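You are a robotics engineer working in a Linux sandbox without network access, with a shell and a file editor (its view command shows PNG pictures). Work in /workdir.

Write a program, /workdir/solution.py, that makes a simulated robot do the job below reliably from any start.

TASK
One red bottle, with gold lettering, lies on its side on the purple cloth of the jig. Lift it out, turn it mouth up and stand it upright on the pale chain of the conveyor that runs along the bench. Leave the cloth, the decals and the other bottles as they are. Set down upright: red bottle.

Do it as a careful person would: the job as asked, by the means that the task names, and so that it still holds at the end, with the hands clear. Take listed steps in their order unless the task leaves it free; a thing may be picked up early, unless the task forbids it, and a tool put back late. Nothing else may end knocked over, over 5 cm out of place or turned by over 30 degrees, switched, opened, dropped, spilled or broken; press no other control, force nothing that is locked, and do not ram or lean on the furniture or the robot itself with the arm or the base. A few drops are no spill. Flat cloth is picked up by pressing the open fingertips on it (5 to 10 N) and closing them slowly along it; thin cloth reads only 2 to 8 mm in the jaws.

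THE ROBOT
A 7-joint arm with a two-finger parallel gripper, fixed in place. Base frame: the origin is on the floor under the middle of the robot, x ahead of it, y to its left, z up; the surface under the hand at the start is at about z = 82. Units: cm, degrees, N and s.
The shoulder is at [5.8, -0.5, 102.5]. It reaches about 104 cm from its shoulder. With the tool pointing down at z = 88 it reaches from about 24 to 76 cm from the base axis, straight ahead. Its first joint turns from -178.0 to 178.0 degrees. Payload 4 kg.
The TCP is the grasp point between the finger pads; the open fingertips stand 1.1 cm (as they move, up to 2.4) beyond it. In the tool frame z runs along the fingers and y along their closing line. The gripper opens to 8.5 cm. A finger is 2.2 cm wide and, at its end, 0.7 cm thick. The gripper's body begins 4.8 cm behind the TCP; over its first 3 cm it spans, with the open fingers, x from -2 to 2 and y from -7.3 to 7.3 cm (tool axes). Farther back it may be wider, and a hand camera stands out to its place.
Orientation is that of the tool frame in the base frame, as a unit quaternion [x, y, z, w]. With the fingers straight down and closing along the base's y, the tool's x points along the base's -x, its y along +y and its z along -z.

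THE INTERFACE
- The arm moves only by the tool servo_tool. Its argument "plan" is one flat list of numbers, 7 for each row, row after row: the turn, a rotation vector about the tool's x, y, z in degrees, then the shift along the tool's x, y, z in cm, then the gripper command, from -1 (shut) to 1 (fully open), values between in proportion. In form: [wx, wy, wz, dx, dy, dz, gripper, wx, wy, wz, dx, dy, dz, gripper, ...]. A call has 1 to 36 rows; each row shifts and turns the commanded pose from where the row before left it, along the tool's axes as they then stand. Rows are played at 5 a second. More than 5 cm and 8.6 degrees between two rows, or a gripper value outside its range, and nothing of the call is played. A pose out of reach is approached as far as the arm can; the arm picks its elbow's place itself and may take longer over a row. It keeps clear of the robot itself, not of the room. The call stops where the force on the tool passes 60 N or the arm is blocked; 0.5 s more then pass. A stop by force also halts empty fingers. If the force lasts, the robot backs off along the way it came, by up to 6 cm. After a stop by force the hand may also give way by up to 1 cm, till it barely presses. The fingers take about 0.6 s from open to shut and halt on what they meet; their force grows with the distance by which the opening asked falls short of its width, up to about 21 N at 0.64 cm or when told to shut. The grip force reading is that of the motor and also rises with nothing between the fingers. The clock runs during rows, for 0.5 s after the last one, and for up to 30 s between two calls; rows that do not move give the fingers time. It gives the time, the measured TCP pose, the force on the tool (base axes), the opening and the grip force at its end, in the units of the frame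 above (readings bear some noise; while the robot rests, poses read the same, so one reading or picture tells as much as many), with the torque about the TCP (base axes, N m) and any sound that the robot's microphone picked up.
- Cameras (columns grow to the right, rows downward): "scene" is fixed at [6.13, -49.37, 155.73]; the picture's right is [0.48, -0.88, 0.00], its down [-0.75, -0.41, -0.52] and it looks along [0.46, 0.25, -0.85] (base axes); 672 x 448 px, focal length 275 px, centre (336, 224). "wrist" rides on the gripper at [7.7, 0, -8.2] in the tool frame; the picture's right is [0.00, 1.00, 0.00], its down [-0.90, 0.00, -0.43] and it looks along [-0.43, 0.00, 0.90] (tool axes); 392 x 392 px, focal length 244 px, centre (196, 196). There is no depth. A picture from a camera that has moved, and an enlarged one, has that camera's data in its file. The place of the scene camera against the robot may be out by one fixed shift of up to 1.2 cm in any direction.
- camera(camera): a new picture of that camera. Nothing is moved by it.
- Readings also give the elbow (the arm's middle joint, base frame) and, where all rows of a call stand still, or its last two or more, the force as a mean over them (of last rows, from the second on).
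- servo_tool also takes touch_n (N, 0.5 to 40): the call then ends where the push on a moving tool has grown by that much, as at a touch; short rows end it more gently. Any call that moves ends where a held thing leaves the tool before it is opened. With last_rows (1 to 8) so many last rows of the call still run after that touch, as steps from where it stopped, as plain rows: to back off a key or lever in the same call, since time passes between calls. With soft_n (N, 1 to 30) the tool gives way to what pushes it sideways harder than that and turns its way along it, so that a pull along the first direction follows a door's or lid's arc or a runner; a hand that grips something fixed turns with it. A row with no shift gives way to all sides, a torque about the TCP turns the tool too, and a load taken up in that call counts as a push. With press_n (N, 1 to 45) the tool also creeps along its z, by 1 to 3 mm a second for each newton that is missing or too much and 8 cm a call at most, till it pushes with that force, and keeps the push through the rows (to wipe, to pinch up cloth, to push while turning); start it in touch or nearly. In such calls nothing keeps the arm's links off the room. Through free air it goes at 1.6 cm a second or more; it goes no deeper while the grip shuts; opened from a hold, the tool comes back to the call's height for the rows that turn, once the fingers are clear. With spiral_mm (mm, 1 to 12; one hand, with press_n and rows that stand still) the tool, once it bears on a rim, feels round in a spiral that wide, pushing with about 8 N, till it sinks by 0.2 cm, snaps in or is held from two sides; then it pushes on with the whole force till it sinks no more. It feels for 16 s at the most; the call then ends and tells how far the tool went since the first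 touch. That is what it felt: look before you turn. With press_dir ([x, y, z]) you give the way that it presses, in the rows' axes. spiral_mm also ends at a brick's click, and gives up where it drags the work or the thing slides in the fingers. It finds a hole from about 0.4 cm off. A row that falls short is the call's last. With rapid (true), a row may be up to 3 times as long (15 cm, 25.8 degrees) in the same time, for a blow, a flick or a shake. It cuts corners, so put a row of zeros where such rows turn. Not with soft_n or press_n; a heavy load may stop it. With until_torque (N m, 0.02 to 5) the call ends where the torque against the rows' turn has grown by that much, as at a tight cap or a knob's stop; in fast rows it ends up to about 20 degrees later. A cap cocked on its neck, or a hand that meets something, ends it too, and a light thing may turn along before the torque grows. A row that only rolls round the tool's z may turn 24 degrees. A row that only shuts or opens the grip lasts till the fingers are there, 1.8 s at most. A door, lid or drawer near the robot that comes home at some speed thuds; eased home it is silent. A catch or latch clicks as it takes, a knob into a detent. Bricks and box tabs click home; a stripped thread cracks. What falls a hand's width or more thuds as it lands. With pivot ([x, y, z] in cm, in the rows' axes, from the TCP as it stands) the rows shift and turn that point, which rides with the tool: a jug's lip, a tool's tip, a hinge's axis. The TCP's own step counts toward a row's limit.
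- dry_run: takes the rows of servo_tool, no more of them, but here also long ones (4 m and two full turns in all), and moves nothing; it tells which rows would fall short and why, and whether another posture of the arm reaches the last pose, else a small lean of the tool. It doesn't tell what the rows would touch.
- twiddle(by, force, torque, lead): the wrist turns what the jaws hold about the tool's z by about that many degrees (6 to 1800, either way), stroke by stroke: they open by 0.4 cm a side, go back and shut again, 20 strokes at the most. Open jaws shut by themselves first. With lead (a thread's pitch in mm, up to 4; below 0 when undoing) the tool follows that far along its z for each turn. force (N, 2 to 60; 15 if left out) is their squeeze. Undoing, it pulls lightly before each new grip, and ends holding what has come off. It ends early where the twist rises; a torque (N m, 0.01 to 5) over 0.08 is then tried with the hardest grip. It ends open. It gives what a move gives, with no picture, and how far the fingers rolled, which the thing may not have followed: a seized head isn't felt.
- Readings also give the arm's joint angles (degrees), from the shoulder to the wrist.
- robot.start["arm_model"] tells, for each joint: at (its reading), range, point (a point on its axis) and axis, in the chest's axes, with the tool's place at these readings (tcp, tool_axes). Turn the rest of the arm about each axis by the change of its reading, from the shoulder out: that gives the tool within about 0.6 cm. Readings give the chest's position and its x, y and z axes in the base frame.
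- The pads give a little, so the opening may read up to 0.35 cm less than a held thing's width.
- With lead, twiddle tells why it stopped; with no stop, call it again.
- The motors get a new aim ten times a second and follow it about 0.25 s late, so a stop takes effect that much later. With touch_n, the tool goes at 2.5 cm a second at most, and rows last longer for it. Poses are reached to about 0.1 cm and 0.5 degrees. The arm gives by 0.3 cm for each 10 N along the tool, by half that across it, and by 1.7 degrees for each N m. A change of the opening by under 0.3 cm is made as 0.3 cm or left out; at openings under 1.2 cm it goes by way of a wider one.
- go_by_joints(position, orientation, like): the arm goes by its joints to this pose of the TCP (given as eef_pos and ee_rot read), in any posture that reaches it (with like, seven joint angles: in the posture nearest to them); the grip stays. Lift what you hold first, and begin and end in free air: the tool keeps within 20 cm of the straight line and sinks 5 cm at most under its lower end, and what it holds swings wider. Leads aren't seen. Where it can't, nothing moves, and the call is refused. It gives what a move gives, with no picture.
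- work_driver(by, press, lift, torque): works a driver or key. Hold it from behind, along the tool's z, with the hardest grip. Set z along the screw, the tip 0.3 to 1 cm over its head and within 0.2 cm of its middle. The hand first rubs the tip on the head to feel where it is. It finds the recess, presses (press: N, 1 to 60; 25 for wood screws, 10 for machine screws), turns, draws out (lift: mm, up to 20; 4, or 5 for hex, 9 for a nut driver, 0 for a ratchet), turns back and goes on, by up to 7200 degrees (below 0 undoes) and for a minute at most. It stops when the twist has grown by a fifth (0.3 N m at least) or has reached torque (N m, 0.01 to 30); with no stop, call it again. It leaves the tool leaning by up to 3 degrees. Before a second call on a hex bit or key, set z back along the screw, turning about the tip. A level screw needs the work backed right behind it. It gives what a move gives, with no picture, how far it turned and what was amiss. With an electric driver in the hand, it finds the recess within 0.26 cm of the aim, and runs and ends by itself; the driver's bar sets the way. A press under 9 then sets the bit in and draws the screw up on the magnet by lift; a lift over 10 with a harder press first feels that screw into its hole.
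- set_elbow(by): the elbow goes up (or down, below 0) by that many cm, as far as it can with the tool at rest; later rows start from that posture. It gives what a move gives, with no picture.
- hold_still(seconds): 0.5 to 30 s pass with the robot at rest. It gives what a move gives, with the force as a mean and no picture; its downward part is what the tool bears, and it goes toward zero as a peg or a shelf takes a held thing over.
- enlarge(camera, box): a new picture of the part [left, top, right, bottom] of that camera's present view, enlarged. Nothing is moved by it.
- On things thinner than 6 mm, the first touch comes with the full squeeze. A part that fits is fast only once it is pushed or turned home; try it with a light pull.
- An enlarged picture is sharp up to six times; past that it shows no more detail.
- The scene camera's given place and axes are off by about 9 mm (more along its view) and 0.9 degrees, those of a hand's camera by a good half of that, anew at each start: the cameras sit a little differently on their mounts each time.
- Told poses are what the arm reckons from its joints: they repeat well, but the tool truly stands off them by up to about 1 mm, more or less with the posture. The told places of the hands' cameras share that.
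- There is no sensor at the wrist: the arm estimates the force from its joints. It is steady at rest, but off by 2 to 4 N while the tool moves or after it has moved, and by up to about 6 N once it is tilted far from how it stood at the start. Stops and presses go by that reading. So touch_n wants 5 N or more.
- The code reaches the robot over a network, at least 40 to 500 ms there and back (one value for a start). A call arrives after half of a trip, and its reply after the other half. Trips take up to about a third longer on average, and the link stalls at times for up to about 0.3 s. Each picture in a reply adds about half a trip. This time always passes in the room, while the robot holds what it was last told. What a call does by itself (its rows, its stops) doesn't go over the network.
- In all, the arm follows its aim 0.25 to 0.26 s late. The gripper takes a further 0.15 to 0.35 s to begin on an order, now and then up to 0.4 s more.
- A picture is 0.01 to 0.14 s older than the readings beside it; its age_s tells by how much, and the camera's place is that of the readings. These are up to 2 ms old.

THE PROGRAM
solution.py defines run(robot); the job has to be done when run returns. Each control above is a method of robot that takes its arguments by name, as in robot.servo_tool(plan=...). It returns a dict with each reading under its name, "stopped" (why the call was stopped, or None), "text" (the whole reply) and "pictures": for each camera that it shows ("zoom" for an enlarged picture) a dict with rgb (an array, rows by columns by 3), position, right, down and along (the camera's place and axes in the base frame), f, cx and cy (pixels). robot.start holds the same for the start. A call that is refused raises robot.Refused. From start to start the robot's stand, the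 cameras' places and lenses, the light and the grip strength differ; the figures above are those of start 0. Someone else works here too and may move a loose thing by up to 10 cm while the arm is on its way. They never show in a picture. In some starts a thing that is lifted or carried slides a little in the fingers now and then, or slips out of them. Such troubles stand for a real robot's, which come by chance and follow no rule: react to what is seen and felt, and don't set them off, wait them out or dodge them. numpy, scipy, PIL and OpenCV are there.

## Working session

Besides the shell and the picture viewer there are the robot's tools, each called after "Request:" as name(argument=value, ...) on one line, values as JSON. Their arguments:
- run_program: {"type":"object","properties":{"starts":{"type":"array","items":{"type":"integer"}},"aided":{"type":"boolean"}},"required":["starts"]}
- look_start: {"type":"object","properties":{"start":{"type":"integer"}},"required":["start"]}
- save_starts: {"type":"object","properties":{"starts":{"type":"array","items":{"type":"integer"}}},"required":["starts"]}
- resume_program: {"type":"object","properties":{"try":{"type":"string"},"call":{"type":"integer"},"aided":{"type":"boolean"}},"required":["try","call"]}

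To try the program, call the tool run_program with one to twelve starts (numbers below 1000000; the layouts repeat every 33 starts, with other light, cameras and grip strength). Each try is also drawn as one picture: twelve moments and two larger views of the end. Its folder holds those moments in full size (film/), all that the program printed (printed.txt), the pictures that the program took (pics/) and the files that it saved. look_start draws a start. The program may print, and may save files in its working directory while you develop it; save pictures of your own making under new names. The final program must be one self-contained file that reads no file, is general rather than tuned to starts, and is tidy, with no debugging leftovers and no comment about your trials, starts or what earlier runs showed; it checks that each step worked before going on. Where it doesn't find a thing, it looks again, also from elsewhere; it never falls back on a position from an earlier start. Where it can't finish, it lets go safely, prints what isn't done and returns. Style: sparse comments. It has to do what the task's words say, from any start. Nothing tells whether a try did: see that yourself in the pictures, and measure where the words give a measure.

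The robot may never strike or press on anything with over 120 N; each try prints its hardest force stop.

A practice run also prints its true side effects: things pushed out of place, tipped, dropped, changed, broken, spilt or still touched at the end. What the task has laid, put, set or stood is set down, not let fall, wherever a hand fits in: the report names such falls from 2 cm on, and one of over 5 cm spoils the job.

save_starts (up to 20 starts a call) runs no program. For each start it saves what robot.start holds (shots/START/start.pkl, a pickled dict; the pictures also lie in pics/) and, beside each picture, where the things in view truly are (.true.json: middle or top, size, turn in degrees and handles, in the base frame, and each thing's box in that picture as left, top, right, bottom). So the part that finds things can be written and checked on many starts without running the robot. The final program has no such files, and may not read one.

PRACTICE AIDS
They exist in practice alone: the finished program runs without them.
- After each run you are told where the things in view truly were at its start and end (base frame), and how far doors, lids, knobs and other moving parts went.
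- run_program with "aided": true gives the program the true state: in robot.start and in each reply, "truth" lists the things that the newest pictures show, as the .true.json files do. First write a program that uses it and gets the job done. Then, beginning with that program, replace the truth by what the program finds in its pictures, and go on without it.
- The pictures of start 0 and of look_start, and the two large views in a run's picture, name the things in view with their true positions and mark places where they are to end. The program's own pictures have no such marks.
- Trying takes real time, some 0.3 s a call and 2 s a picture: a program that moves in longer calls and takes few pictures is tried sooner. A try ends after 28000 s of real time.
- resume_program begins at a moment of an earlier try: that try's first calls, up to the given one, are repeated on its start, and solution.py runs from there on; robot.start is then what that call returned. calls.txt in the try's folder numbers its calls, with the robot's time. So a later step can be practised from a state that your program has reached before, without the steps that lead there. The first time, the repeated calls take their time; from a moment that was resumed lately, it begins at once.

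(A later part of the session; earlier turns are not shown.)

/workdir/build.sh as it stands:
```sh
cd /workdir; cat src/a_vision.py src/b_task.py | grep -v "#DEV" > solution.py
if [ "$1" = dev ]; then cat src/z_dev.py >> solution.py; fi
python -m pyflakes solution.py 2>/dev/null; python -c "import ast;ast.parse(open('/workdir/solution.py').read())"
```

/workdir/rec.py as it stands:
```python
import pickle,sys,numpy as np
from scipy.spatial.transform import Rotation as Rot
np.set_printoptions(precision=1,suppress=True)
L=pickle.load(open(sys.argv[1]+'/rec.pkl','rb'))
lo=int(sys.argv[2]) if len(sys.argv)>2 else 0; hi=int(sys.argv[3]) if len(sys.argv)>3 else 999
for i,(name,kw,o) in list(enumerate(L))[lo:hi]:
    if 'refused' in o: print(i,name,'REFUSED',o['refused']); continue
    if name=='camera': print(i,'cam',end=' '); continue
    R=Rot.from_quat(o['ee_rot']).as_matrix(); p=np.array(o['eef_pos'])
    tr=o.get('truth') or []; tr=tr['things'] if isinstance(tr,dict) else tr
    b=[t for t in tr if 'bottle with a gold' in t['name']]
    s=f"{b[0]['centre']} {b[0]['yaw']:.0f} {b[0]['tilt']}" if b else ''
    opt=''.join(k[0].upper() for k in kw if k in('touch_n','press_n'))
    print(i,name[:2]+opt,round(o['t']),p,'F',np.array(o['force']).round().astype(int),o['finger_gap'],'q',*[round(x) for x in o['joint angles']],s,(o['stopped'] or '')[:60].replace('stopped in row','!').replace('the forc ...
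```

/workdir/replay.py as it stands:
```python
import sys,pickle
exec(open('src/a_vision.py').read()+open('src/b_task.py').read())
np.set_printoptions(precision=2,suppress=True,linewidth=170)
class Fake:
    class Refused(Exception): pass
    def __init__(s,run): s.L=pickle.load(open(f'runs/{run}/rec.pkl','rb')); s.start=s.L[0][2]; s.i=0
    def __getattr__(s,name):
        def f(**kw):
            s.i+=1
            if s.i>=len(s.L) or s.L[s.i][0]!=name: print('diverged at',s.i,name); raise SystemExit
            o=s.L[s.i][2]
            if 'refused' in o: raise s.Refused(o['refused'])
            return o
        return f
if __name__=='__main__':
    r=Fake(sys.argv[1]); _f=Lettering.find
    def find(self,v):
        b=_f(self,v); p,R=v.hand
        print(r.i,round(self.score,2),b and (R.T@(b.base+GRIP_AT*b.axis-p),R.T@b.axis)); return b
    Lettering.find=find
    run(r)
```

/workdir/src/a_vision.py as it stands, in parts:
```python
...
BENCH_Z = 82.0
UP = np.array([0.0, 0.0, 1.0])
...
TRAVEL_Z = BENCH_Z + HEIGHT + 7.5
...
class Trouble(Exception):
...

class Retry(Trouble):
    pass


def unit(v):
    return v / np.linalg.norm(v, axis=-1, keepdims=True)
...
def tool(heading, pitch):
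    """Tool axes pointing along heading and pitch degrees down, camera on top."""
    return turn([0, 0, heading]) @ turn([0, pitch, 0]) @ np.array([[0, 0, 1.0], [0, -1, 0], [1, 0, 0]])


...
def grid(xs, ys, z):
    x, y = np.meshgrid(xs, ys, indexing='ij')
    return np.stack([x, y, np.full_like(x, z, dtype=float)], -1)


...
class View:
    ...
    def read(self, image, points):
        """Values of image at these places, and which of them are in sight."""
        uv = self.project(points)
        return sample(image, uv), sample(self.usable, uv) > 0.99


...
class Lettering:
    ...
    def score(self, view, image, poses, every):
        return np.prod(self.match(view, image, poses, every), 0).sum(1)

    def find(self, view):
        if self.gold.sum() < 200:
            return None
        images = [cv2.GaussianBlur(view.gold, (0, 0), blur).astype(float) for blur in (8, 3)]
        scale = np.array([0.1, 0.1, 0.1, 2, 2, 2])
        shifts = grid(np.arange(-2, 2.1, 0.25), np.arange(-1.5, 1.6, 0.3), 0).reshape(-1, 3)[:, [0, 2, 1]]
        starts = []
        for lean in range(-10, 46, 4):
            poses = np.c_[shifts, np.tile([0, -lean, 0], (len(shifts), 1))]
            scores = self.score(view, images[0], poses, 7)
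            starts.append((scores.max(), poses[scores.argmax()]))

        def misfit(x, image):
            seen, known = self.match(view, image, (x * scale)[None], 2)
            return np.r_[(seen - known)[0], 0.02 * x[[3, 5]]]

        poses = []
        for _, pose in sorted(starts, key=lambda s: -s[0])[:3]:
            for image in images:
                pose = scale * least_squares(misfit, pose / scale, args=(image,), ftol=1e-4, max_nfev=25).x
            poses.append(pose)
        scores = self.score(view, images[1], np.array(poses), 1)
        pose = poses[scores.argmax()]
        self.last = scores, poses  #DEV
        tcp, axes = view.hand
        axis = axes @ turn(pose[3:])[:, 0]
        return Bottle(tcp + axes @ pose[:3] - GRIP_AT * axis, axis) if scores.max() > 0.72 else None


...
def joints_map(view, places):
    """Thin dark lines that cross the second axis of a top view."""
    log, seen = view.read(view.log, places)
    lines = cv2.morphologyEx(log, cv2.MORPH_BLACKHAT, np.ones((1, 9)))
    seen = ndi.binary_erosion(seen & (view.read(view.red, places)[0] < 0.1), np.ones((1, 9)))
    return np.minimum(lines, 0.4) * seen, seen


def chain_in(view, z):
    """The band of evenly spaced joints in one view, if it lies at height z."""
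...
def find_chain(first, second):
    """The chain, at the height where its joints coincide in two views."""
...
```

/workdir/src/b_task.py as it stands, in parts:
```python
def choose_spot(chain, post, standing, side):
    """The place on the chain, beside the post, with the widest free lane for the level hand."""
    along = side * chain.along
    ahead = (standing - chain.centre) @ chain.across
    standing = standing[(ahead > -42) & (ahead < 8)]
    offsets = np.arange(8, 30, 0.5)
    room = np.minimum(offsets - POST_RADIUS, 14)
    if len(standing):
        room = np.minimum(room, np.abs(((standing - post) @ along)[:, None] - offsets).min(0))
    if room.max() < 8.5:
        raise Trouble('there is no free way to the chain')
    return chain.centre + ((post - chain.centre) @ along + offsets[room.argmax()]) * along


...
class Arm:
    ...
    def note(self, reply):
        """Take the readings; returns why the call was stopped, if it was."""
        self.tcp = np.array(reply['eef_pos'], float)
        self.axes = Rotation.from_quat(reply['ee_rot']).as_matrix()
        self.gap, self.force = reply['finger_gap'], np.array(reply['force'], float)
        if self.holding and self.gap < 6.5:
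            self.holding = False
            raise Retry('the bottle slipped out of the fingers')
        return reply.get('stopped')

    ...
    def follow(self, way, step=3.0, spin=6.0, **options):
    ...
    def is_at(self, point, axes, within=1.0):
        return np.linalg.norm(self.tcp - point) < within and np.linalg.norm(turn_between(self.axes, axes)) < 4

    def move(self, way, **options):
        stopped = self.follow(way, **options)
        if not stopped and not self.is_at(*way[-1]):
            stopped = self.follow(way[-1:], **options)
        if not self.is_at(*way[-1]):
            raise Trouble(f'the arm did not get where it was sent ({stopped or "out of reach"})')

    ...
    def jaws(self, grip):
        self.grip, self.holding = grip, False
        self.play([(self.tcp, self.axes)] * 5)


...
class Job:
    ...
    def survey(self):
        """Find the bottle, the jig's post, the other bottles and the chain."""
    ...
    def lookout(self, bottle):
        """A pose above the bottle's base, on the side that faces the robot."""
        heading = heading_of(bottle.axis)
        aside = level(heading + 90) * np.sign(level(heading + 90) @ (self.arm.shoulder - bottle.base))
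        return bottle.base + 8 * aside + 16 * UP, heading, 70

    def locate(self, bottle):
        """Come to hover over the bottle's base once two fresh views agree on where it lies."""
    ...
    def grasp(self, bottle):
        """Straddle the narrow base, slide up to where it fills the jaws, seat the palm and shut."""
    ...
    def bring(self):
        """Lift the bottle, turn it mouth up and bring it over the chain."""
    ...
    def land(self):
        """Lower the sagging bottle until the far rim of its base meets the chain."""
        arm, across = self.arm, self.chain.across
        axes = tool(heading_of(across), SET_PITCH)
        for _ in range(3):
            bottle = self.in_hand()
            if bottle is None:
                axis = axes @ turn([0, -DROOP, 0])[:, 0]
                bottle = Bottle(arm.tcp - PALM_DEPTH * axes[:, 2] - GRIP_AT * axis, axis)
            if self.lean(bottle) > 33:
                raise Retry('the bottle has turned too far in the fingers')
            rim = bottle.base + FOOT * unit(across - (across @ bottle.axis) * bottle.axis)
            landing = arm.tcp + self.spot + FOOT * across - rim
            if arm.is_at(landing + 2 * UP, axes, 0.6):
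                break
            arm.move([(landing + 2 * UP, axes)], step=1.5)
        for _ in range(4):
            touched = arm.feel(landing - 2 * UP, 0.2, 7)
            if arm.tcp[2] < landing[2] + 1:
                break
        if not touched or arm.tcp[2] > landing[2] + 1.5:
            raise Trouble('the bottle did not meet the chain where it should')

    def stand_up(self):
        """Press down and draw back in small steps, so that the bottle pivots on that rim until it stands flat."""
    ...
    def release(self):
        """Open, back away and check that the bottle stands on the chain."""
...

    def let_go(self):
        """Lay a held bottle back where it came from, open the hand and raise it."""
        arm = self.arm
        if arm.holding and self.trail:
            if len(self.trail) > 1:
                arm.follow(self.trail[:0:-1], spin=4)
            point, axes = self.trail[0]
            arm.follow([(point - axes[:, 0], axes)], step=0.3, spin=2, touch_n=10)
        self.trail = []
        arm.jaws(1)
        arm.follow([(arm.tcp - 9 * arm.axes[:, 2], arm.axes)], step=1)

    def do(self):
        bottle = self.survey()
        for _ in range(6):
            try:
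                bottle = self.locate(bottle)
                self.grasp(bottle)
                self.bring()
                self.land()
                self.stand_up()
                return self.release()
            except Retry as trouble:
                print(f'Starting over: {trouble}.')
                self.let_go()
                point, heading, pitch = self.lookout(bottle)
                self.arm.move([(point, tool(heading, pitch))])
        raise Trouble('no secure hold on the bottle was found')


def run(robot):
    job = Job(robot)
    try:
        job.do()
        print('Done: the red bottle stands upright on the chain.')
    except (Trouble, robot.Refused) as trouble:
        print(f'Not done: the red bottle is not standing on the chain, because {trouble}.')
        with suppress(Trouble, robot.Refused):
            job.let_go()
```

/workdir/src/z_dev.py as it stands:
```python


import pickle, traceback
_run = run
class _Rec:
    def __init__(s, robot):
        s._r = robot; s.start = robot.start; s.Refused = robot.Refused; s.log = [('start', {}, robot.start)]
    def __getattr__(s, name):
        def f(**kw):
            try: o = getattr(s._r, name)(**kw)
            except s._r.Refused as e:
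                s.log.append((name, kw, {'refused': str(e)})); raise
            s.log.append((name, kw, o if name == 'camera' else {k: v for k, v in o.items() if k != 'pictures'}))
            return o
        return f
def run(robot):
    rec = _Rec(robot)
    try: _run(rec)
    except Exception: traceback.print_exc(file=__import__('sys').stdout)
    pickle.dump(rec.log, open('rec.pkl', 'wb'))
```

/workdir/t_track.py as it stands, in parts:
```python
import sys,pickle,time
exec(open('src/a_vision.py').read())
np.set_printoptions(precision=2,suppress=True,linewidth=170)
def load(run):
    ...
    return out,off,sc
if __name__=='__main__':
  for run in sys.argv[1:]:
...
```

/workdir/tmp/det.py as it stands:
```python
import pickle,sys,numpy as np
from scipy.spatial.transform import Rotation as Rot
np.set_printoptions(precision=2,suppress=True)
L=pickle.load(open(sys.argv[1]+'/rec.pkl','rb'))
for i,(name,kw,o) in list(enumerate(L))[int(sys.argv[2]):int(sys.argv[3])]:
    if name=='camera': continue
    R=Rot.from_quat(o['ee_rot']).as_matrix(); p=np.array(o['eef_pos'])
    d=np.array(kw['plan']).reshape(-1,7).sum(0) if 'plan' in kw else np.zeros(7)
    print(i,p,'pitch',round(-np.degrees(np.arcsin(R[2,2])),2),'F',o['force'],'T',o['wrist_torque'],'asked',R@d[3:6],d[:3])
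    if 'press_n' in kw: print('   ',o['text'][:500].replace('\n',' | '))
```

```bash
cd /workdir && python rec.py runs/014_start5 34 70; python rec.py runs/014_start1 28 70;  python rec.py runs/014_start16 36 70; python tmp/det.py runs/014_start5 36 46
```

```text
34 se 72 [ 73.3 -37.9 110.3] F [-6  2 -5] 7.77 q -64 47 -31 87 -110 38 147 [74.0, -37.8, 116.9] -83 13 
35 se 74 [ 73.3 -37.9 110.3] F [-6  3 -5] 7.77 q -53 44 -12 87 -115 48 141 [74.0, -37.8, 116.9] -83 13 
36 se 76 [ 73.2 -37.8  97.4] F [-5  3 -5] 7.73 q -52 57 -10 90 -123 58 157 [74.2, -37.8, 104.1] -83 16 
37 cam 38 se 79 [ 72.9 -37.7  89.5] F [-4  2 -1] 7.73 q -52 66 -9 88 -125 62 164 [73.9, -37.7, 96.2] -83 16 
39 cam 40 seT 82 [ 72.9 -37.7  89.4] F [-6  3 -1] 7.73 q -52 66 -9 88 -125 62 164 [73.7, -37.7, 96.2] -83 14 ! 5: touch
41 seT 83 [ 72.8 -37.6  89.4] F [-6  3 -1] 7.73 q -52 66 -9 88 -126 63 164 [73.5, -37.6, 96.2] -83 13 ! 5: touch
42 seT 85 [ 72.9 -37.7  89.2] F [-6  3 -4] 7.73 q -52 66 -9 88 -126 63 164 [72.3, -37.8, 96.2] -82 2 ! 5: touch
43 seT 87 [ 72.9 -37.7  88.9] F [-5  2 -2] 7.73 q -51 66 -8 88 -126 63 164 [72.3, -37.8, 95.9] -82 1 ! 7: touch
44 se 96 [ 16.5 -55.5 106.2] F [-5  1 -5] 7.63 q -100 44 14 72 -67 99 122 [18.5, -55.5, 113.1] -83 21 
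45 se 100 [ 18.4 -55.6  92.5] F [-1  1 -4] 7.63 q -60 44 36 70 -26 74 95 [25.6, -55.6, 92.0] -92 102 
46 seT 104 [ 18.4 -55.7  87.9] F [-2  0  2] 7.63 q -61 46 34 75 -28 67 97 [25.6, -55.7, 88.5] -91 91 
47 se 107 [ 18.4 -55.7  87.9] F [-1  0  0] 8.5 q -62 46 33 75 -28 67 97 [25.5, -55.7, 88.5] -91 90 
48 se 110 [ 18.2 -55.6  96.7] F [-1  1  0] 8.5 q -61 41 35 67 -24 79 93 [25.5, -55.7, 88.5] -91 90 
28 cam 29 se 52 [ 19.6 -60.7  87.6] F [0 3 1] 7.92 q -74 51 10 59 -9 71 82 [25.8, -60.7, 88.5] -90 90 
30 se 54 [ 18.6 -60.7  92.5] F [-2  1 -8] 7.92 q -75 48 10 56 -9 76 82 [24.8, -60.8, 93.0] -90 95 
31 se 56 [ 15.6 -60.7  99. ] F [ 1  2 -6] 7.88 q -100 47 -5 57 -31 82 101 [20.9, -60.8, 102.2] -91 66 
32 se 59 [ 17.1 -60.7 109.3] F [-1  4 -6] 7.88 q -116 54 -21 57 -56 91 110 [19.4, -60.7, 115.1] -94 28 
33 se 61 [ 21.8 -42.4 110.3] F [-3  3 -5] 7.88 q -128 38 -27 103 -64 85 136 [23.0, -42.4, 116.4] -93 18 
34 se 66 [ 73.2 -42.9 110.5] F [ 0  3 -5] 7.88 q -68 52 -36 78 -98 35 139 [74.5, -42.8, 116.5] -95 19 
35 se 68 [ 73.3 -42.8 110.6] F [-1  4 -4] 7.88 q -57 48 -14 79 -107 47 134 [74.5, -42.8, 116.6] -95 19 
36 se 70 [ 73.3 -43.   97.8] F [-1  2 -3] 7.88 q -57 60 -13 81 -115 54 151 [74.5, -42.9, 103.8] -95 19 
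37 cam 38 se 72 [ 75.2 -43.1  93. ] F [-2  3 -6] 7.88 q -55 66 -13 77 -117 54 154 [76.5, -43.0, 99.0] -95 19 
39 cam 40 seT 77 [ 75.3 -42.9  90.2] F [-2  4 -2] 7.88 q -55 69 -14 76 -118 55 157 [76.6, -42.8, 96.2] -95 18 ! 19: the force on the tool changed by as much 
41 se 79 [ 74.9 -42.9  90.2] F [-2  4  4] 7.88 q -55 69 -13 77 -118 55 157 [76.2, -42.8, 96.2] -95 19 
42 cam 43 se 80 [ 74.6 -42.9  89.5] F [-1  3  2] 7.88 q -55 69 -13 77 -117 54 156 [74.3, -42.7, 95.9] -96 2 
44 cam 45 se 82 [ 74.5 -42.8  89.5] F [-1  4  0] 7.88 q -55 68 -13 77 -117 54 155 [74.2, -42.7, 95.9] -96 1 
46 cam 47 se 85 [ 74.5 -42.8  89.5] F [-2  4  1] 8.51 q -55 68 -13 77 -117 54 155 [74.2, -43.0, 95.8] -96 0 
48 se 88 [ 66.5 -42.8  90.5] F [0 3 0] 8.51 q -62 63 -11 90 -115 61 159 [74.2, -43.0, 95.8] -96 0 
49 cam 50 se 90 [ 57.5 -42.9 110.2] F [-1  2  0] 8.51 q -68 34 -6 95 -93 56 126 [74.2, -43.0, 95.8] -96 0 
51 cam 36 se 73 [ 73.6 -42.8  97.3] F [ -1  -1 -12] 7.87 q -57 60 -14 80 -114 53 150 [73.9, -42.8, 103.5] -89 12 
37 cam 38 se 75 [ 75.5 -42.9  92. ] F [ -1   0 -12] 7.87 q -55 67 -13 76 -116 54 153 [75.8, -42.9, 98.2] -89 12 
39 cam 40 seT 80 [ 75.3 -42.9  90. ] F [-1 -2 -9] 7.87 q -55 70 -13 75 -117 55 155 [75.5, -42.9, 96.2] -89 10 ! 16: the force on the tool changed by as much 
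41 se 81 [ 75.  -42.9  89.7] F [-2 -1 -6] 7.87 q -55 69 -13 76 -117 55 155 [74.6, -42.9, 96.0] -89 3 
42 cam 43 se 82 [ 74.7 -42.9  89.6] F [-2 -1 -2] 7.87 q -55 69 -12 76 -117 55 156 [74.2, -42.9, 95.9] -89 2 
44 cam 45 se 84 [ 74.7 -42.9  89.6] F [-2 -2 -8] 7.87 q -55 69 -12 76 -117 56 156 [74.2, -42.9, 95.9] -89 2 
46 cam 47 se 88 [ 74.7 -42.8  89.5] F [ 0 -2 -5] 8.51 q -55 69 -12 76 -117 56 156 [74.1, -42.8, 95.8] -89 0 
48 se 90 [ 66.7 -42.8  90.3] F [ 1 -2 -5] 8.51 q -62 64 -11 89 -115 63 160 [74.1, -42.8, 95.8] -89 0 
49 cam 50 se 93 [ 57.6 -43.  110.2] F [ 0 -2 -7] 8.51 q -67 34 -6 94 -92 57 126 [74.1, -42.8, 95.8] -89 0 
51 cam 36 [ 73.24 -37.81  97.39] pitch 4.94 F [-4.7, 2.9, -4.6] T [0.04, 0.15, -0.2] asked [ -0.11   0.08 -12.93] [0.01 0.19 0.32]
38 [ 72.91 -37.7   89.47] pitch 4.78 F [-4.4, 1.5, -0.6] T [-0.07, 0.26, -0.01] asked [-0.34  0.19 -8.09] [-0.08 -0.06 -0.08]
40 [ 72.91 -37.7   89.42] pitch 4.94 F [-6.0, 3.3, -1.3] T [0.05, -0.13, -0.21] asked [-0.01  0.04 -4.17] [0. 0. 0.]
41 [ 72.84 -37.65  89.36] pitch 4.78 F [-5.6, 2.9, -1.2] T [0.09, 0.02, -0.33] asked [ 0.01  0.02 -4.12] [0. 0. 0.]
42 [ 72.9  -37.66  89.17] pitch 4.94 F [-5.7, 2.7, -4.3] T [0.02, 0.13, -0.21] asked [ 0.06  0.01 -4.06] [0. 0. 0.]
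43 [ 72.9  -37.66  88.91] pitch 4.94 F [-5.1, 1.9, -1.5] T [-0.28, 0.17, -0.1] asked [ 0.01 -0.02 -3.87] [0. 0. 0.]
44 [ 16.5  -55.5  106.18] pitch 25.89 F [-5.3, 1.3, -4.6] T [-0.09, -0.04, -0.01] asked [-46.25 -16.95  35.7 ] [ -1.21 -20.74   0.33]
45 [ 18.44 -55.61  92.54] pitch 88.94 F [-0.9, 1.3, -4.0] T [-0.24, 0.1, 0.01] asked [ -5.38  -0.05 -10.83] [  0.65 -62.96  -0.85]
```

```bash
cd /workdir && python t_track.py 014_start5 014_start1 014_start16; python replay.py 014_start5 2>&1 | tail -3; python - <<'E'
import sys; sys.argv=['x']
exec(open('/workdir/t_track.py').read().split("if __name__")[0])
V,off,sc=load('014_start5')
from PIL import Image
ims=[np.vstack([v.picture['rgb'],np.repeat((v.gold*255).astype(np.uint8)[...,None],3,2)]) for v in V[-4:]]
Image.fromarray(np.hstack(ims)).save('/workdir/tmp/m.png'); print([v.i for v in V[-4:]])
E
```

```text
014_start5 [-0.4   0.46  0.16] 0.51
 fit 23 [-0.   -0.06  0.1 ] [ 1.   -0.01  0.02] 0.88
   28 tilt 89.0 89 [-0.01 -0.12  0.03] [0.94 0.94 0.94] [0.21 0.21 0.21] 0.5
   37 tilt 14.8 16 [-0.01 -0.06 -0.04] [0.83 0.96 0.96] [ 7.37 -9.87 -9.87] 0.6
   39 tilt 14.7 16 [ 0.02 -0.13  0.04] [0.83 0.96 0.96] [ 7.2  -9.94 -9.94] 0.6
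014_start1 [-0.2  -0.16 -0.2 ] 0.47
 fit 23 [ 0.05 -0.18 -0.01] [ 1.   -0.02  0.02] 0.99
   28 tilt 89.1 89 [-0.1  -0.11 -0.03] [0.96 0.96 0.96] [-0.66 -0.66 -0.66] 0.5
   37 tilt 18.2 19 [ 0.01 -0.01 -0.09] [0.96 0.96 0.96] [-13.29 -13.29 -13.29] 0.6
   39 tilt 18.5 19 [-0.06 -0.06 -0.12] [0.96 0.96 0.96] [-13.5 -13.5 -13.5] 0.5
   42 tilt 18.8 19 [-0.01 -0.01 -0.15] [0.96 0.96 0.96] [-13.64 -13.64 -13.64] 0.6
   44 tilt 1.5 2 [-0.02 -0.05 -0.24] [0.93 0.93 0.93] [6.16 6.16 6.16] 0.6
   46 tilt 0.9 1 [-0.02 -0.11 -0.26] [0.93 0.93 0.93] [6.64 6.63 6.63] 0.6
014_start16 [ 0.24  0.5  -0.06] 0.52
 fit 23 [-0.03 -0.04  0.03] [ 1.   -0.01  0.01] 1.0
   28 tilt 89.4 89 [-0.11 -0.09  0.02] [0.96 0.96 0.82] [-0.22 -0.22  7.48] 0.6
   37 tilt 11.4 12 [ 0.04 -0.05  0.01] [0.96 0.96 0.96] [-6.29 -6.29 -6.29] 0.5
   39 tilt 11.5 12 [ 0.02 -0.03 -0.01] [0.96 0.96 0.96] [-6.22 -6.22 -6.22] 0.6
   42 tilt 4.0 3 [ 0.13 -0.13 -0.08] [0.94 0.94 0.94] [1.41 1.41 1.41] 0.5
   44 tilt 2.4 2 [ 0.03 -0.03 -0.11] [0.92 0.92 0.92] [3.16 3.16 3.16] 0.6
   46 tilt 2.3 2 [ 0.03 -0.02 -0.14] [0.92 0.92 0.92] [3.22 3.22 3.22] 0.6
    print(r.i,round(self.score,2),b and (R.T@(b.base+GRIP_AT*b.axis-p),R.T@b.axis)); return b
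              ~~~~~^^^^^^^^^^^^^^
TypeError: type method doesn't define __round__ method
[23, 28, 37, 39]
```

View /workdir/tmp/m.png

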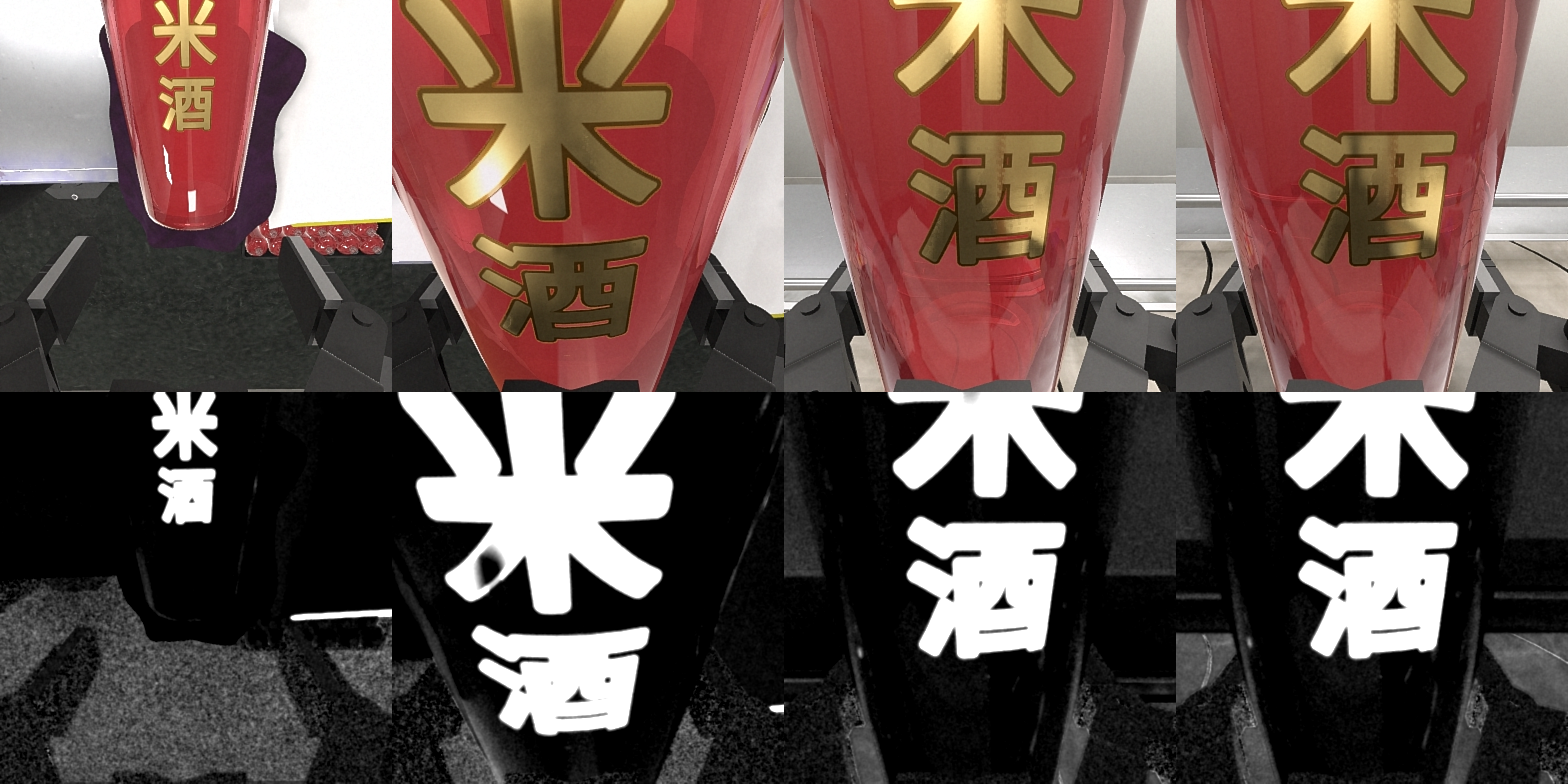

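```bash
cd /workdir && cat > t_chain.py <<'E'
import sys
args=sys.argv[1:]; sys.argv=['x']
exec(open('/workdir/t_track.py').read().split("if __name__")[0])
for run in args:
    V,off,sc=load(run)
    c=find_chain(V[2],V[3]); print(run,[v.i for v in V[:5]],off,c and (c.centre,c.across))
    first,second=V[2],V[3]
    heights = BENCH_Z + np.arange(0, 9, 0.1)
    for z in (86.45,85.4):
        chain = chain_in(second, z)
        if chain is None: print('none'); continue
        flat = grid(np.arange(-4.5, 4.5, 0.2), np.arange(-25, 25, 0.2), 0)
        strip = flat[..., :1] * chain.across + flat[..., 1:2] * chain.along
        ray = chain.centre - second.position
        match = []
        for height in heights:
            places = second.position + ray * (height - second.position[2]) / ray[2] + strip
            (a, seen_a), (b, seen_b) = joints_map(first, places), joints_map(second, places)
            both = seen_a & seen_b
            match.append(np.corrcoef(a[both], b[both])[0, 1] if both.sum() > 2000 else 0)
        print(' ',z,chain.centre,chain.across,np.array(match)[::4])
    if run==args[0]:
        from PIL import Image
        Image.fromarray(np.hstack([v.picture['rgb'] for v in V[:4]])).save('tmp/m.png')
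E
python t_chain.py 014_start5 011_start5 014_start1 014_start16 010_start2
```

```text
014_start5 [6, 9, 12, 15, 21] [-0.4   0.46  0.16] (array([ 73.19, -45.07,  85.4 ]), array([1., 0., 0.]))
  86.45 [ 72.6  -44.83  86.45] [1. 0. 0.] [0.2  0.24 0.3  0.37 0.47 0.59 0.72 0.85 0.94 0.95 0.86 0.73 0.57 0.45 0.34 0.26 0.2  0.16 0.12 0.1  0.09 0.08 0.07]
  85.4 [ 73.19 -45.07  85.4 ] [1. 0. 0.] [0.2  0.24 0.3  0.37 0.47 0.59 0.72 0.85 0.94 0.95 0.86 0.73 0.57 0.45 0.34 0.26 0.2  0.16 0.12 0.1  0.09 0.08 0.07]
011_start5 [6, 9, 12, 15, 21] [-0.38  0.38  0.14] (array([ 73.21, -45.12,  85.4 ]), array([1., 0., 0.]))
  86.45 [ 72.71 -44.88  86.45] [1. 0. 0.] [0.21 0.25 0.31 0.39 0.48 0.61 0.75 0.87 0.95 0.96 0.87 0.73 0.58 0.44 0.34 0.27 0.2  0.16 0.13 0.11 0.09 0.08 0.08]
  85.4 [ 73.21 -45.12  85.4 ] [1. 0. 0.] [0.22 0.26 0.32 0.39 0.49 0.62 0.75 0.87 0.95 0.96 0.87 0.73 0.58 0.45 0.35 0.27 0.21 0.17 0.13 0.11 0.1  0.09 0.09]
014_start1 [6, 9, 12, 15, 21] [-0.2  -0.16 -0.2 ] (array([ 73.17, -47.4 ,  86.  ]), array([ 1.  , -0.01, -0.  ]))
  86.45 [ 72.88 -47.28  86.45] [ 1.   -0.01 -0.  ] [0.04 0.07 0.1  0.15 0.22 0.31 0.44 0.59 0.74 0.87 0.92 0.88 0.78 0.65 0.52 0.42 0.33 0.26 0.2  0.16 0.13 0.11 0.09]
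  85.4 [ 73.55 -47.56  85.4 ] [ 1.   -0.01 -0.  ] [0.04 0.06 0.09 0.14 0.21 0.31 0.44 0.59 0.74 0.87 0.92 0.88 0.78 0.65 0.52 0.41 0.33 0.26 0.2  0.16 0.13 0.1  0.08]
014_start16 [6, 9, 12, 15, 21] [ 0.24  0.5  -0.06] (array([ 73.57, -47.46,  85.3 ]), array([1., 0., 0.]))
  86.45 [ 72.92 -47.18  86.45] [1. 0. 0.] [0.22 0.27 0.34 0.42 0.53 0.66 0.8  0.91 0.97 0.93 0.8  0.64 0.48 0.34 0.25 0.18 0.14 0.11 0.09 0.07 0.05 0.04 0.03]
  85.4 [ 73.5  -47.43  85.4 ] [1. 0. 0.] [0.23 0.27 0.34 0.42 0.53 0.66 0.8  0.92 0.97 0.93 0.8  0.64 0.48 0.35 0.25 0.19 0.14 0.11 0.09 0.07 0.06 0.05 0.04]
010_start2 [6, 9, 12, 15, 21] [-0.64  0.56  1.04] (array([ 73.46, -45.7 ,  85.7 ]), array([1., 0., 0.]))
  86.45 [ 72.97 -45.52  86.45] [1. 0. 0.] [0.21 0.25 0.3  0.36 0.44 0.54 0.66 0.79 0.9  0.95 0.93 0.83 0.68 0.52 0.38 0.28 0.2  0.15 0.11 0.09 0.08 0.08 0.07]
  85.4 [ 73.55 -45.77  85.4 ] [1. 0. 0.] [0.21 0.25 0.3  0.36 0.44 0.54 0.66 0.79 0.9  0.95 0.93 0.83 0.68 0.52 0.38 0.28 0.2  0.15 0.12 0.09 0.08 0.08 0.07]
```

View /workdir/tmp/m.png

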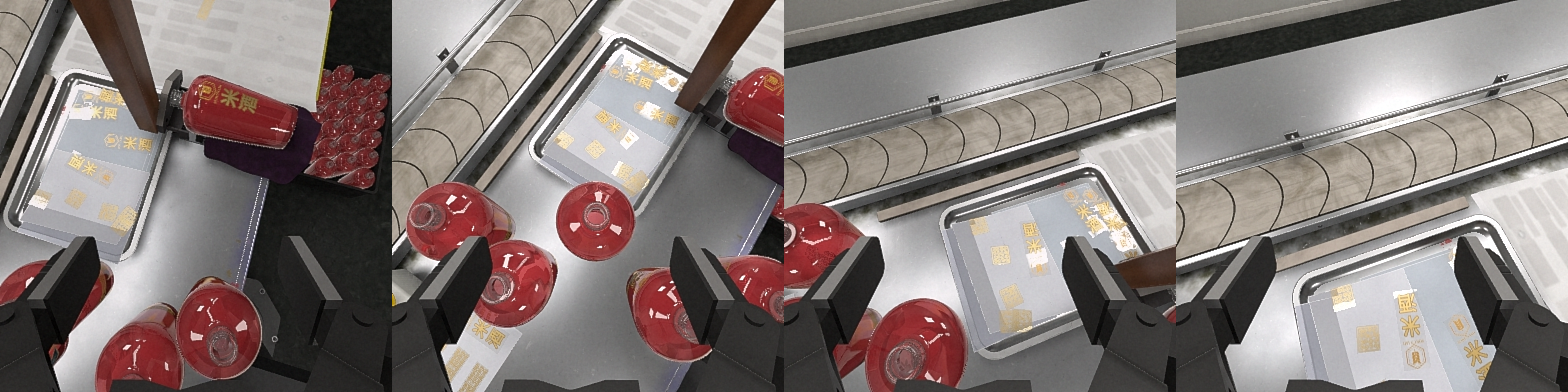

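```bash
cd /workdir && sed -i 's/round(self.score,2)/self.last[0],np.array(self.last[1]),self.gold.sum()/' replay.py && python replay.py 014_start5 2>&1 | tail -20; grep -n "self.last\|def score\|self.score" solution.py
```

```text
28 [0.94 0.94 0.94] [[-0.01  0.1  -0.85 -0.48  0.22 -0.95]
 [-0.01  0.1  -0.86 -0.48  0.22 -0.95]
 [-0.01  0.1  -0.85 -0.48  0.22 -0.95]] 1012.1752 (array([-0.01,  0.1 , -0.85]), array([ 1.  , -0.02, -0.  ]))
37 [0.83 0.83 0.83] [[ 2.14  0.22 -0.07  4.22  7.77 -0.59]
 [ 2.14  0.23 -0.07  4.21  7.74 -0.84]
 [ 2.13  0.21 -0.07  4.43  7.7  -0.73]] 1012.1752 (array([ 2.13,  0.21, -0.07]), array([ 0.99, -0.01, -0.13]))
39 [0.83 0.83 0.83] [[ 2.14  0.21 -0.1   4.01  7.55 -0.39]
 [ 2.14  0.2  -0.1   4.12  7.54 -0.45]
 [ 2.14  0.21 -0.1   4.01  7.55 -0.39]] 1012.1752 (array([ 2.14,  0.2 , -0.1 ]), array([ 0.99, -0.  , -0.13]))
Not done: the red bottle is not standing on the chain, because the bottle did not meet the chain where it should.
322:    def score(self, view, image, poses, every):
334:            scores = self.score(view, images[0], poses, 7)
346:        scores = self.score(view, images[1], np.array(poses), 1)
```

```bash
cd /workdir && python - <<'E'
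s=open('src/a_vision.py').read()
a=s.index("        starts = []\n        for lean in range(-10"); b=s.index("        scores = self.score(view, images[1]")
s=s[:a]+'''
        def misfit(x, image):
            seen, known = self.match(view, image, (x * scale)[None], 3)
            return np.r_[(seen - known)[0], 0.02 * x[[3, 5]]]

        poses = []
        for lean in range(-8, 46, 6):
            trials = np.c_[shifts, np.tile([0, -lean, 0], (len(shifts), 1))]
            pose = trials[self.score(view, images[0], trials, 7).argmax()]
            for image in images:
                pose = scale * least_squares(misfit, pose / scale, args=(image,), ftol=1e-4, max_nfev=25).x
            poses.append(pose)
'''+s[b:]
open('src/a_vision.py','w').write(s)
E
sed -i 's/self.last\[0\],np.array(self.last\[1\]),self.gold.sum()/self.last[0]/' replay.py; python replay.py 014_start5 | tail -5; python t_track.py 011_start5 014_start1 010_start2 | cut -c1-200
```

```text
28 [0.94 0.94 0.94 0.94 0.94 0.94 0.94 0.43 0.43] (array([-0.  ,  0.1 , -0.84]), array([ 1.  , -0.02, -0.01]))
37 [0.83 0.83 0.83 0.96 0.96 0.96 0.96 0.96 0.96] (array([ 0.71,  0.04, -0.7 ]), array([0.99, 0.  , 0.17]))
diverged at 39 servo_tool
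011_start5 [-0.38  0.38  0.14] 0.51
 fit 23 [0.04 0.03 0.13] [ 1.   -0.01  0.02] 0.87
   28 tilt 89.3 89 [ 0.03 -0.03  0.02] [0.94 0.94 0.94 0.94 0.94 0.94 0.43 0.44 0.44] [ -0.19  -0.19  -0.19  -0.19  -0.19  -0.19 -39.95 -41.86 -39.1 ] 0.9
   37 tilt 21.7 22 [-0.01 -0.11  0.04] [0.96 0.96 0.96 0.96 0.96 0.96 0.96 0.96 0.96] [-16.43 -16.43 -16.43 -16.43 -16.43 -16.43 -16.43 -16.43 -16.43] 0.7
   39 tilt 21.2 22 [-0.06 -0.07  0.07] [0.96 0.96 0.96 0.96 0.96 0.96 0.96 0.96 0.96] [-16.37 -16.37 -16.37 -16.38 -16.37 -16.37 -16.37 -16.37 -16.37] 0.7
   41 tilt 21.5 22 [-0.04 -0.11 -0.  ] [0.96 0.96 0.96 0.96 0.96 0.96 0.96 0.96 0.96] [-16.32 -16.32 -16.32 -16.32 -16.32 -16.32 -16.32 -16.32 -16.32] 0.7
   44 tilt 22.1 23 [ 0.02 -0.11 -0.01] [0.96 0.96 0.96 0.96 0.96 0.96 0.96 0.96 0.96] [-16.33 -16.33 -16.33 -16.33 -16.33 -16.33 -16.33 -16.33 -16.33] 0.7
   46 tilt 20.0 21 [-0.   -0.01  0.05] [0.95 0.95 0.95 0.95 0.95 0.95 0.95 0.95 0.95] [-16.07 -16.09 -16.09 -16.09 -16.09 -16.09 -16.07 -16.09 -16.08] 0.5
   48 tilt 21.3 22 [ 0.01 -0.01  0.01] [0.96 0.96 0.96 0.96 0.96 0.96 0.96 0.96 0.96] [-16.16 -16.17 -16.17 -16.17 -16.17 -16.17 -16.17 -16.17 -16.17] 0.6
   50 tilt 21.3 22 [ 0.02 -0.1   0.01] [0.96 0.96 0.96 0.96 0.96 0.96 0.96 0.96 0.96] [-16.14 -16.14 -16.14 -16.13 -16.14 -16.14 -16.14 -16.14 -16.13] 0.6
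   52 tilt 21.4 22 [ 0.02 -0.03  0.  ] [0.96 0.96 0.96 0.96 0.96 0.96 0.96 0.96 0.96] [-16.2  -16.19 -16.19 -16.19 -16.19 -16.19 -16.19 -16.19 -16.19] 0.7
014_start1 [-0.2  -0.16 -0.2 ] 0.47
 fit 23 [ 0.05 -0.18 -0.01] [ 1.   -0.02  0.02] 0.99
   28 tilt 89.0 89 [-0.09 -0.11 -0.01] [0.96 0.96 0.96 0.96 0.96 0.96 0.96 0.42 0.4 ] [ -0.62  -0.62  -0.62  -0.62  -0.62  -0.62  -0.62 -43.26 -13.24] 0.8
   37 tilt 17.7 19 [-0.01 -0.03 -0.05] [0.96 0.96 0.96 0.96 0.96 0.96 0.96 0.96 0.73] [-12.79 -12.79 -12.79 -12.79 -12.79 -12.79 -12.79 -12.79 -42.57] 0.7
   39 tilt 17.8 19 [-0.08 -0.09 -0.06] [0.96 0.96 0.96 0.96 0.96 0.96 0.96 0.96 0.73] [-12.82 -12.82 -12.82 -12.82 -12.82 -12.82 -12.82 -12.82 -41.47] 0.8
   42 tilt 18.2 19 [-0.04 -0.04 -0.1 ] [0.96 0.96 0.96 0.96 0.96 0.96 0.96 0.96 0.73] [-13.02 -13.   -13.   -13.   -13.   -13.   -12.99 -13.   -41.54] 0.7
   44 tilt 1.6 2 [-0.03 -0.06 -0.24] [0.93 0.93 0.93 0.93 0.93 0.93 0.93 0.93 0.32] [  6.12   6.11   6.11   6.11   6.12   6.12   6.12   6.12 -40.56] 1.0
   46 tilt 0.9 1 [-0.03 -0.12 -0.27] [0.93 0.93 0.93 0.93 0.93 0.93 0.93 0.34 0.27] [  6.59   6.59   6.59   6.59   6.59   6.59   6.59 -39.94 -30.34] 1.0
010_start2 [-0.64  0.56  1.04] 0.46
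 fit 23 [0.14 0.01 0.05] [ 1.   -0.03 -0.01] 0.97
   28 tilt 88.8 89 [ 0.13 -0.05  0.06] [0.95 0.95 0.95 0.95 0.95 0.49 0.28 0.28 0.27] [  1.22   1.22   1.22   1.22   1.22  -7.18 -36.05 -36.05 -99.97] 1.0
   37 tilt 16.0 17 [ 0.04 -0.05  0.17] [0.87 0.96 0.96 0.96 0.96 0.96 0.96 0.96 0.8 ] [  9.13 -10.54 -10.54 -10.54 -10.54 -10.54 -10.54 -10.54 -39.18] 0.9
   39 tilt 15.7 16 [ 0.06 -0.09  0.15] [0.87 0.96 0.96 0.96 0.96 0.96 0.96 0.8  0.8 ] [  8.92 -10.72 -10.72 -10.71 -10.71 -10.71 -10.71 -39.43 -39.41] 0.9
   41 tilt 15.5 16 [ 0.06 -0.13  0.2 ] [0.96 0.96 0.96 0.96 0.96 0.96 0.96 0.96 0.8 ] [-10.63 -10.63 -10.63 -10.61 -10.63 -10.63 -10.63 -10.63 -39.46] 0.9
   43 tilt 1.4 0 [-0.03 -0.03  0.08] [0.93 0.93 0.78 0.75 0.51 0.21 0.21 0.2  0.19] [  5.23   5.23   6.99   3.23 -12.71 -32.11 -33.1  -38.78  -1.34] 1.1
```

```bash
cd /workdir && python - <<'E'
s=open('src/a_vision.py').read()
s=s.replace('''class Retry(Trouble):
    pass


''','')
open('src/a_vision.py','w').write(s)
s=open('src/b_task.py').read()
s=s.replace('raise Retry(','raise Trouble(')
s=s.replace('''            if arm.is_at(landing + 2 * UP, axes, 0.6):
                break
            arm.move([(landing + 2 * UP, axes)], step=1.5)
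''','''            if arm.is_at(landing + 2.5 * UP, axes, 0.6):
                break
            arm.move([(landing + 2.5 * UP, axes)], step=1.5)
''').replace("arm.tcp[2] > landing[2] + 1.5:","arm.tcp[2] > landing[2] + 1.8:")
a=s.index("    def let_go(self):")
s=s[:a]+'''    def let_go(self):
        """Lay a held bottle back where it came from, open the hand and back off."""
        arm, trail, self.trail = self.arm, self.trail, []
        if arm.holding and trail:
            with suppress(Trouble):
                while len(trail) > 1:
                    arm.follow([trail.pop()], spin=4)
                point, axes = trail[0]
                arm.follow([(point - axes[:, 0], axes)], step=0.3, spin=2, touch_n=10)
        arm.jaws(1)
        arm.follow([(arm.tcp - 9 * arm.axes[:, 2], arm.axes)], step=1)
        arm.follow([pose for pose in reversed(trail) if pose[0][2] > TRAVEL_Z - 3])

    def do(self):
        for _ in range(6):
            bottle = self.survey()
            try:
                self.grasp(self.locate(bottle))
                self.bring()
                self.land()
                self.stand_up()
            except (Trouble, self.robot.Refused) as trouble:
                print(f'Starting over: {trouble}.')
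                self.let_go()
                point, heading, pitch = self.lookout(bottle)
                self.arm.move([(point, tool(heading, pitch))])
            else:
                return self.release()
        raise Trouble('every attempt to bring it there failed')


def run(robot):
    job = Job(robot)
    try:
        job.do()
        print('Done: the red bottle stands upright on the chain.')
    except (Trouble, robot.Refused) as trouble:
        print(f'Not done: the red bottle is not standing on the chain, because {trouble}.')
        if job.arm.holding:
            with suppress(Trouble, robot.Refused):
                job.let_go()
'''
open('src/b_task.py','w').write(s)
E
sh build.sh dev; grep -n Retry solution.py
```

```text
(no output)
```

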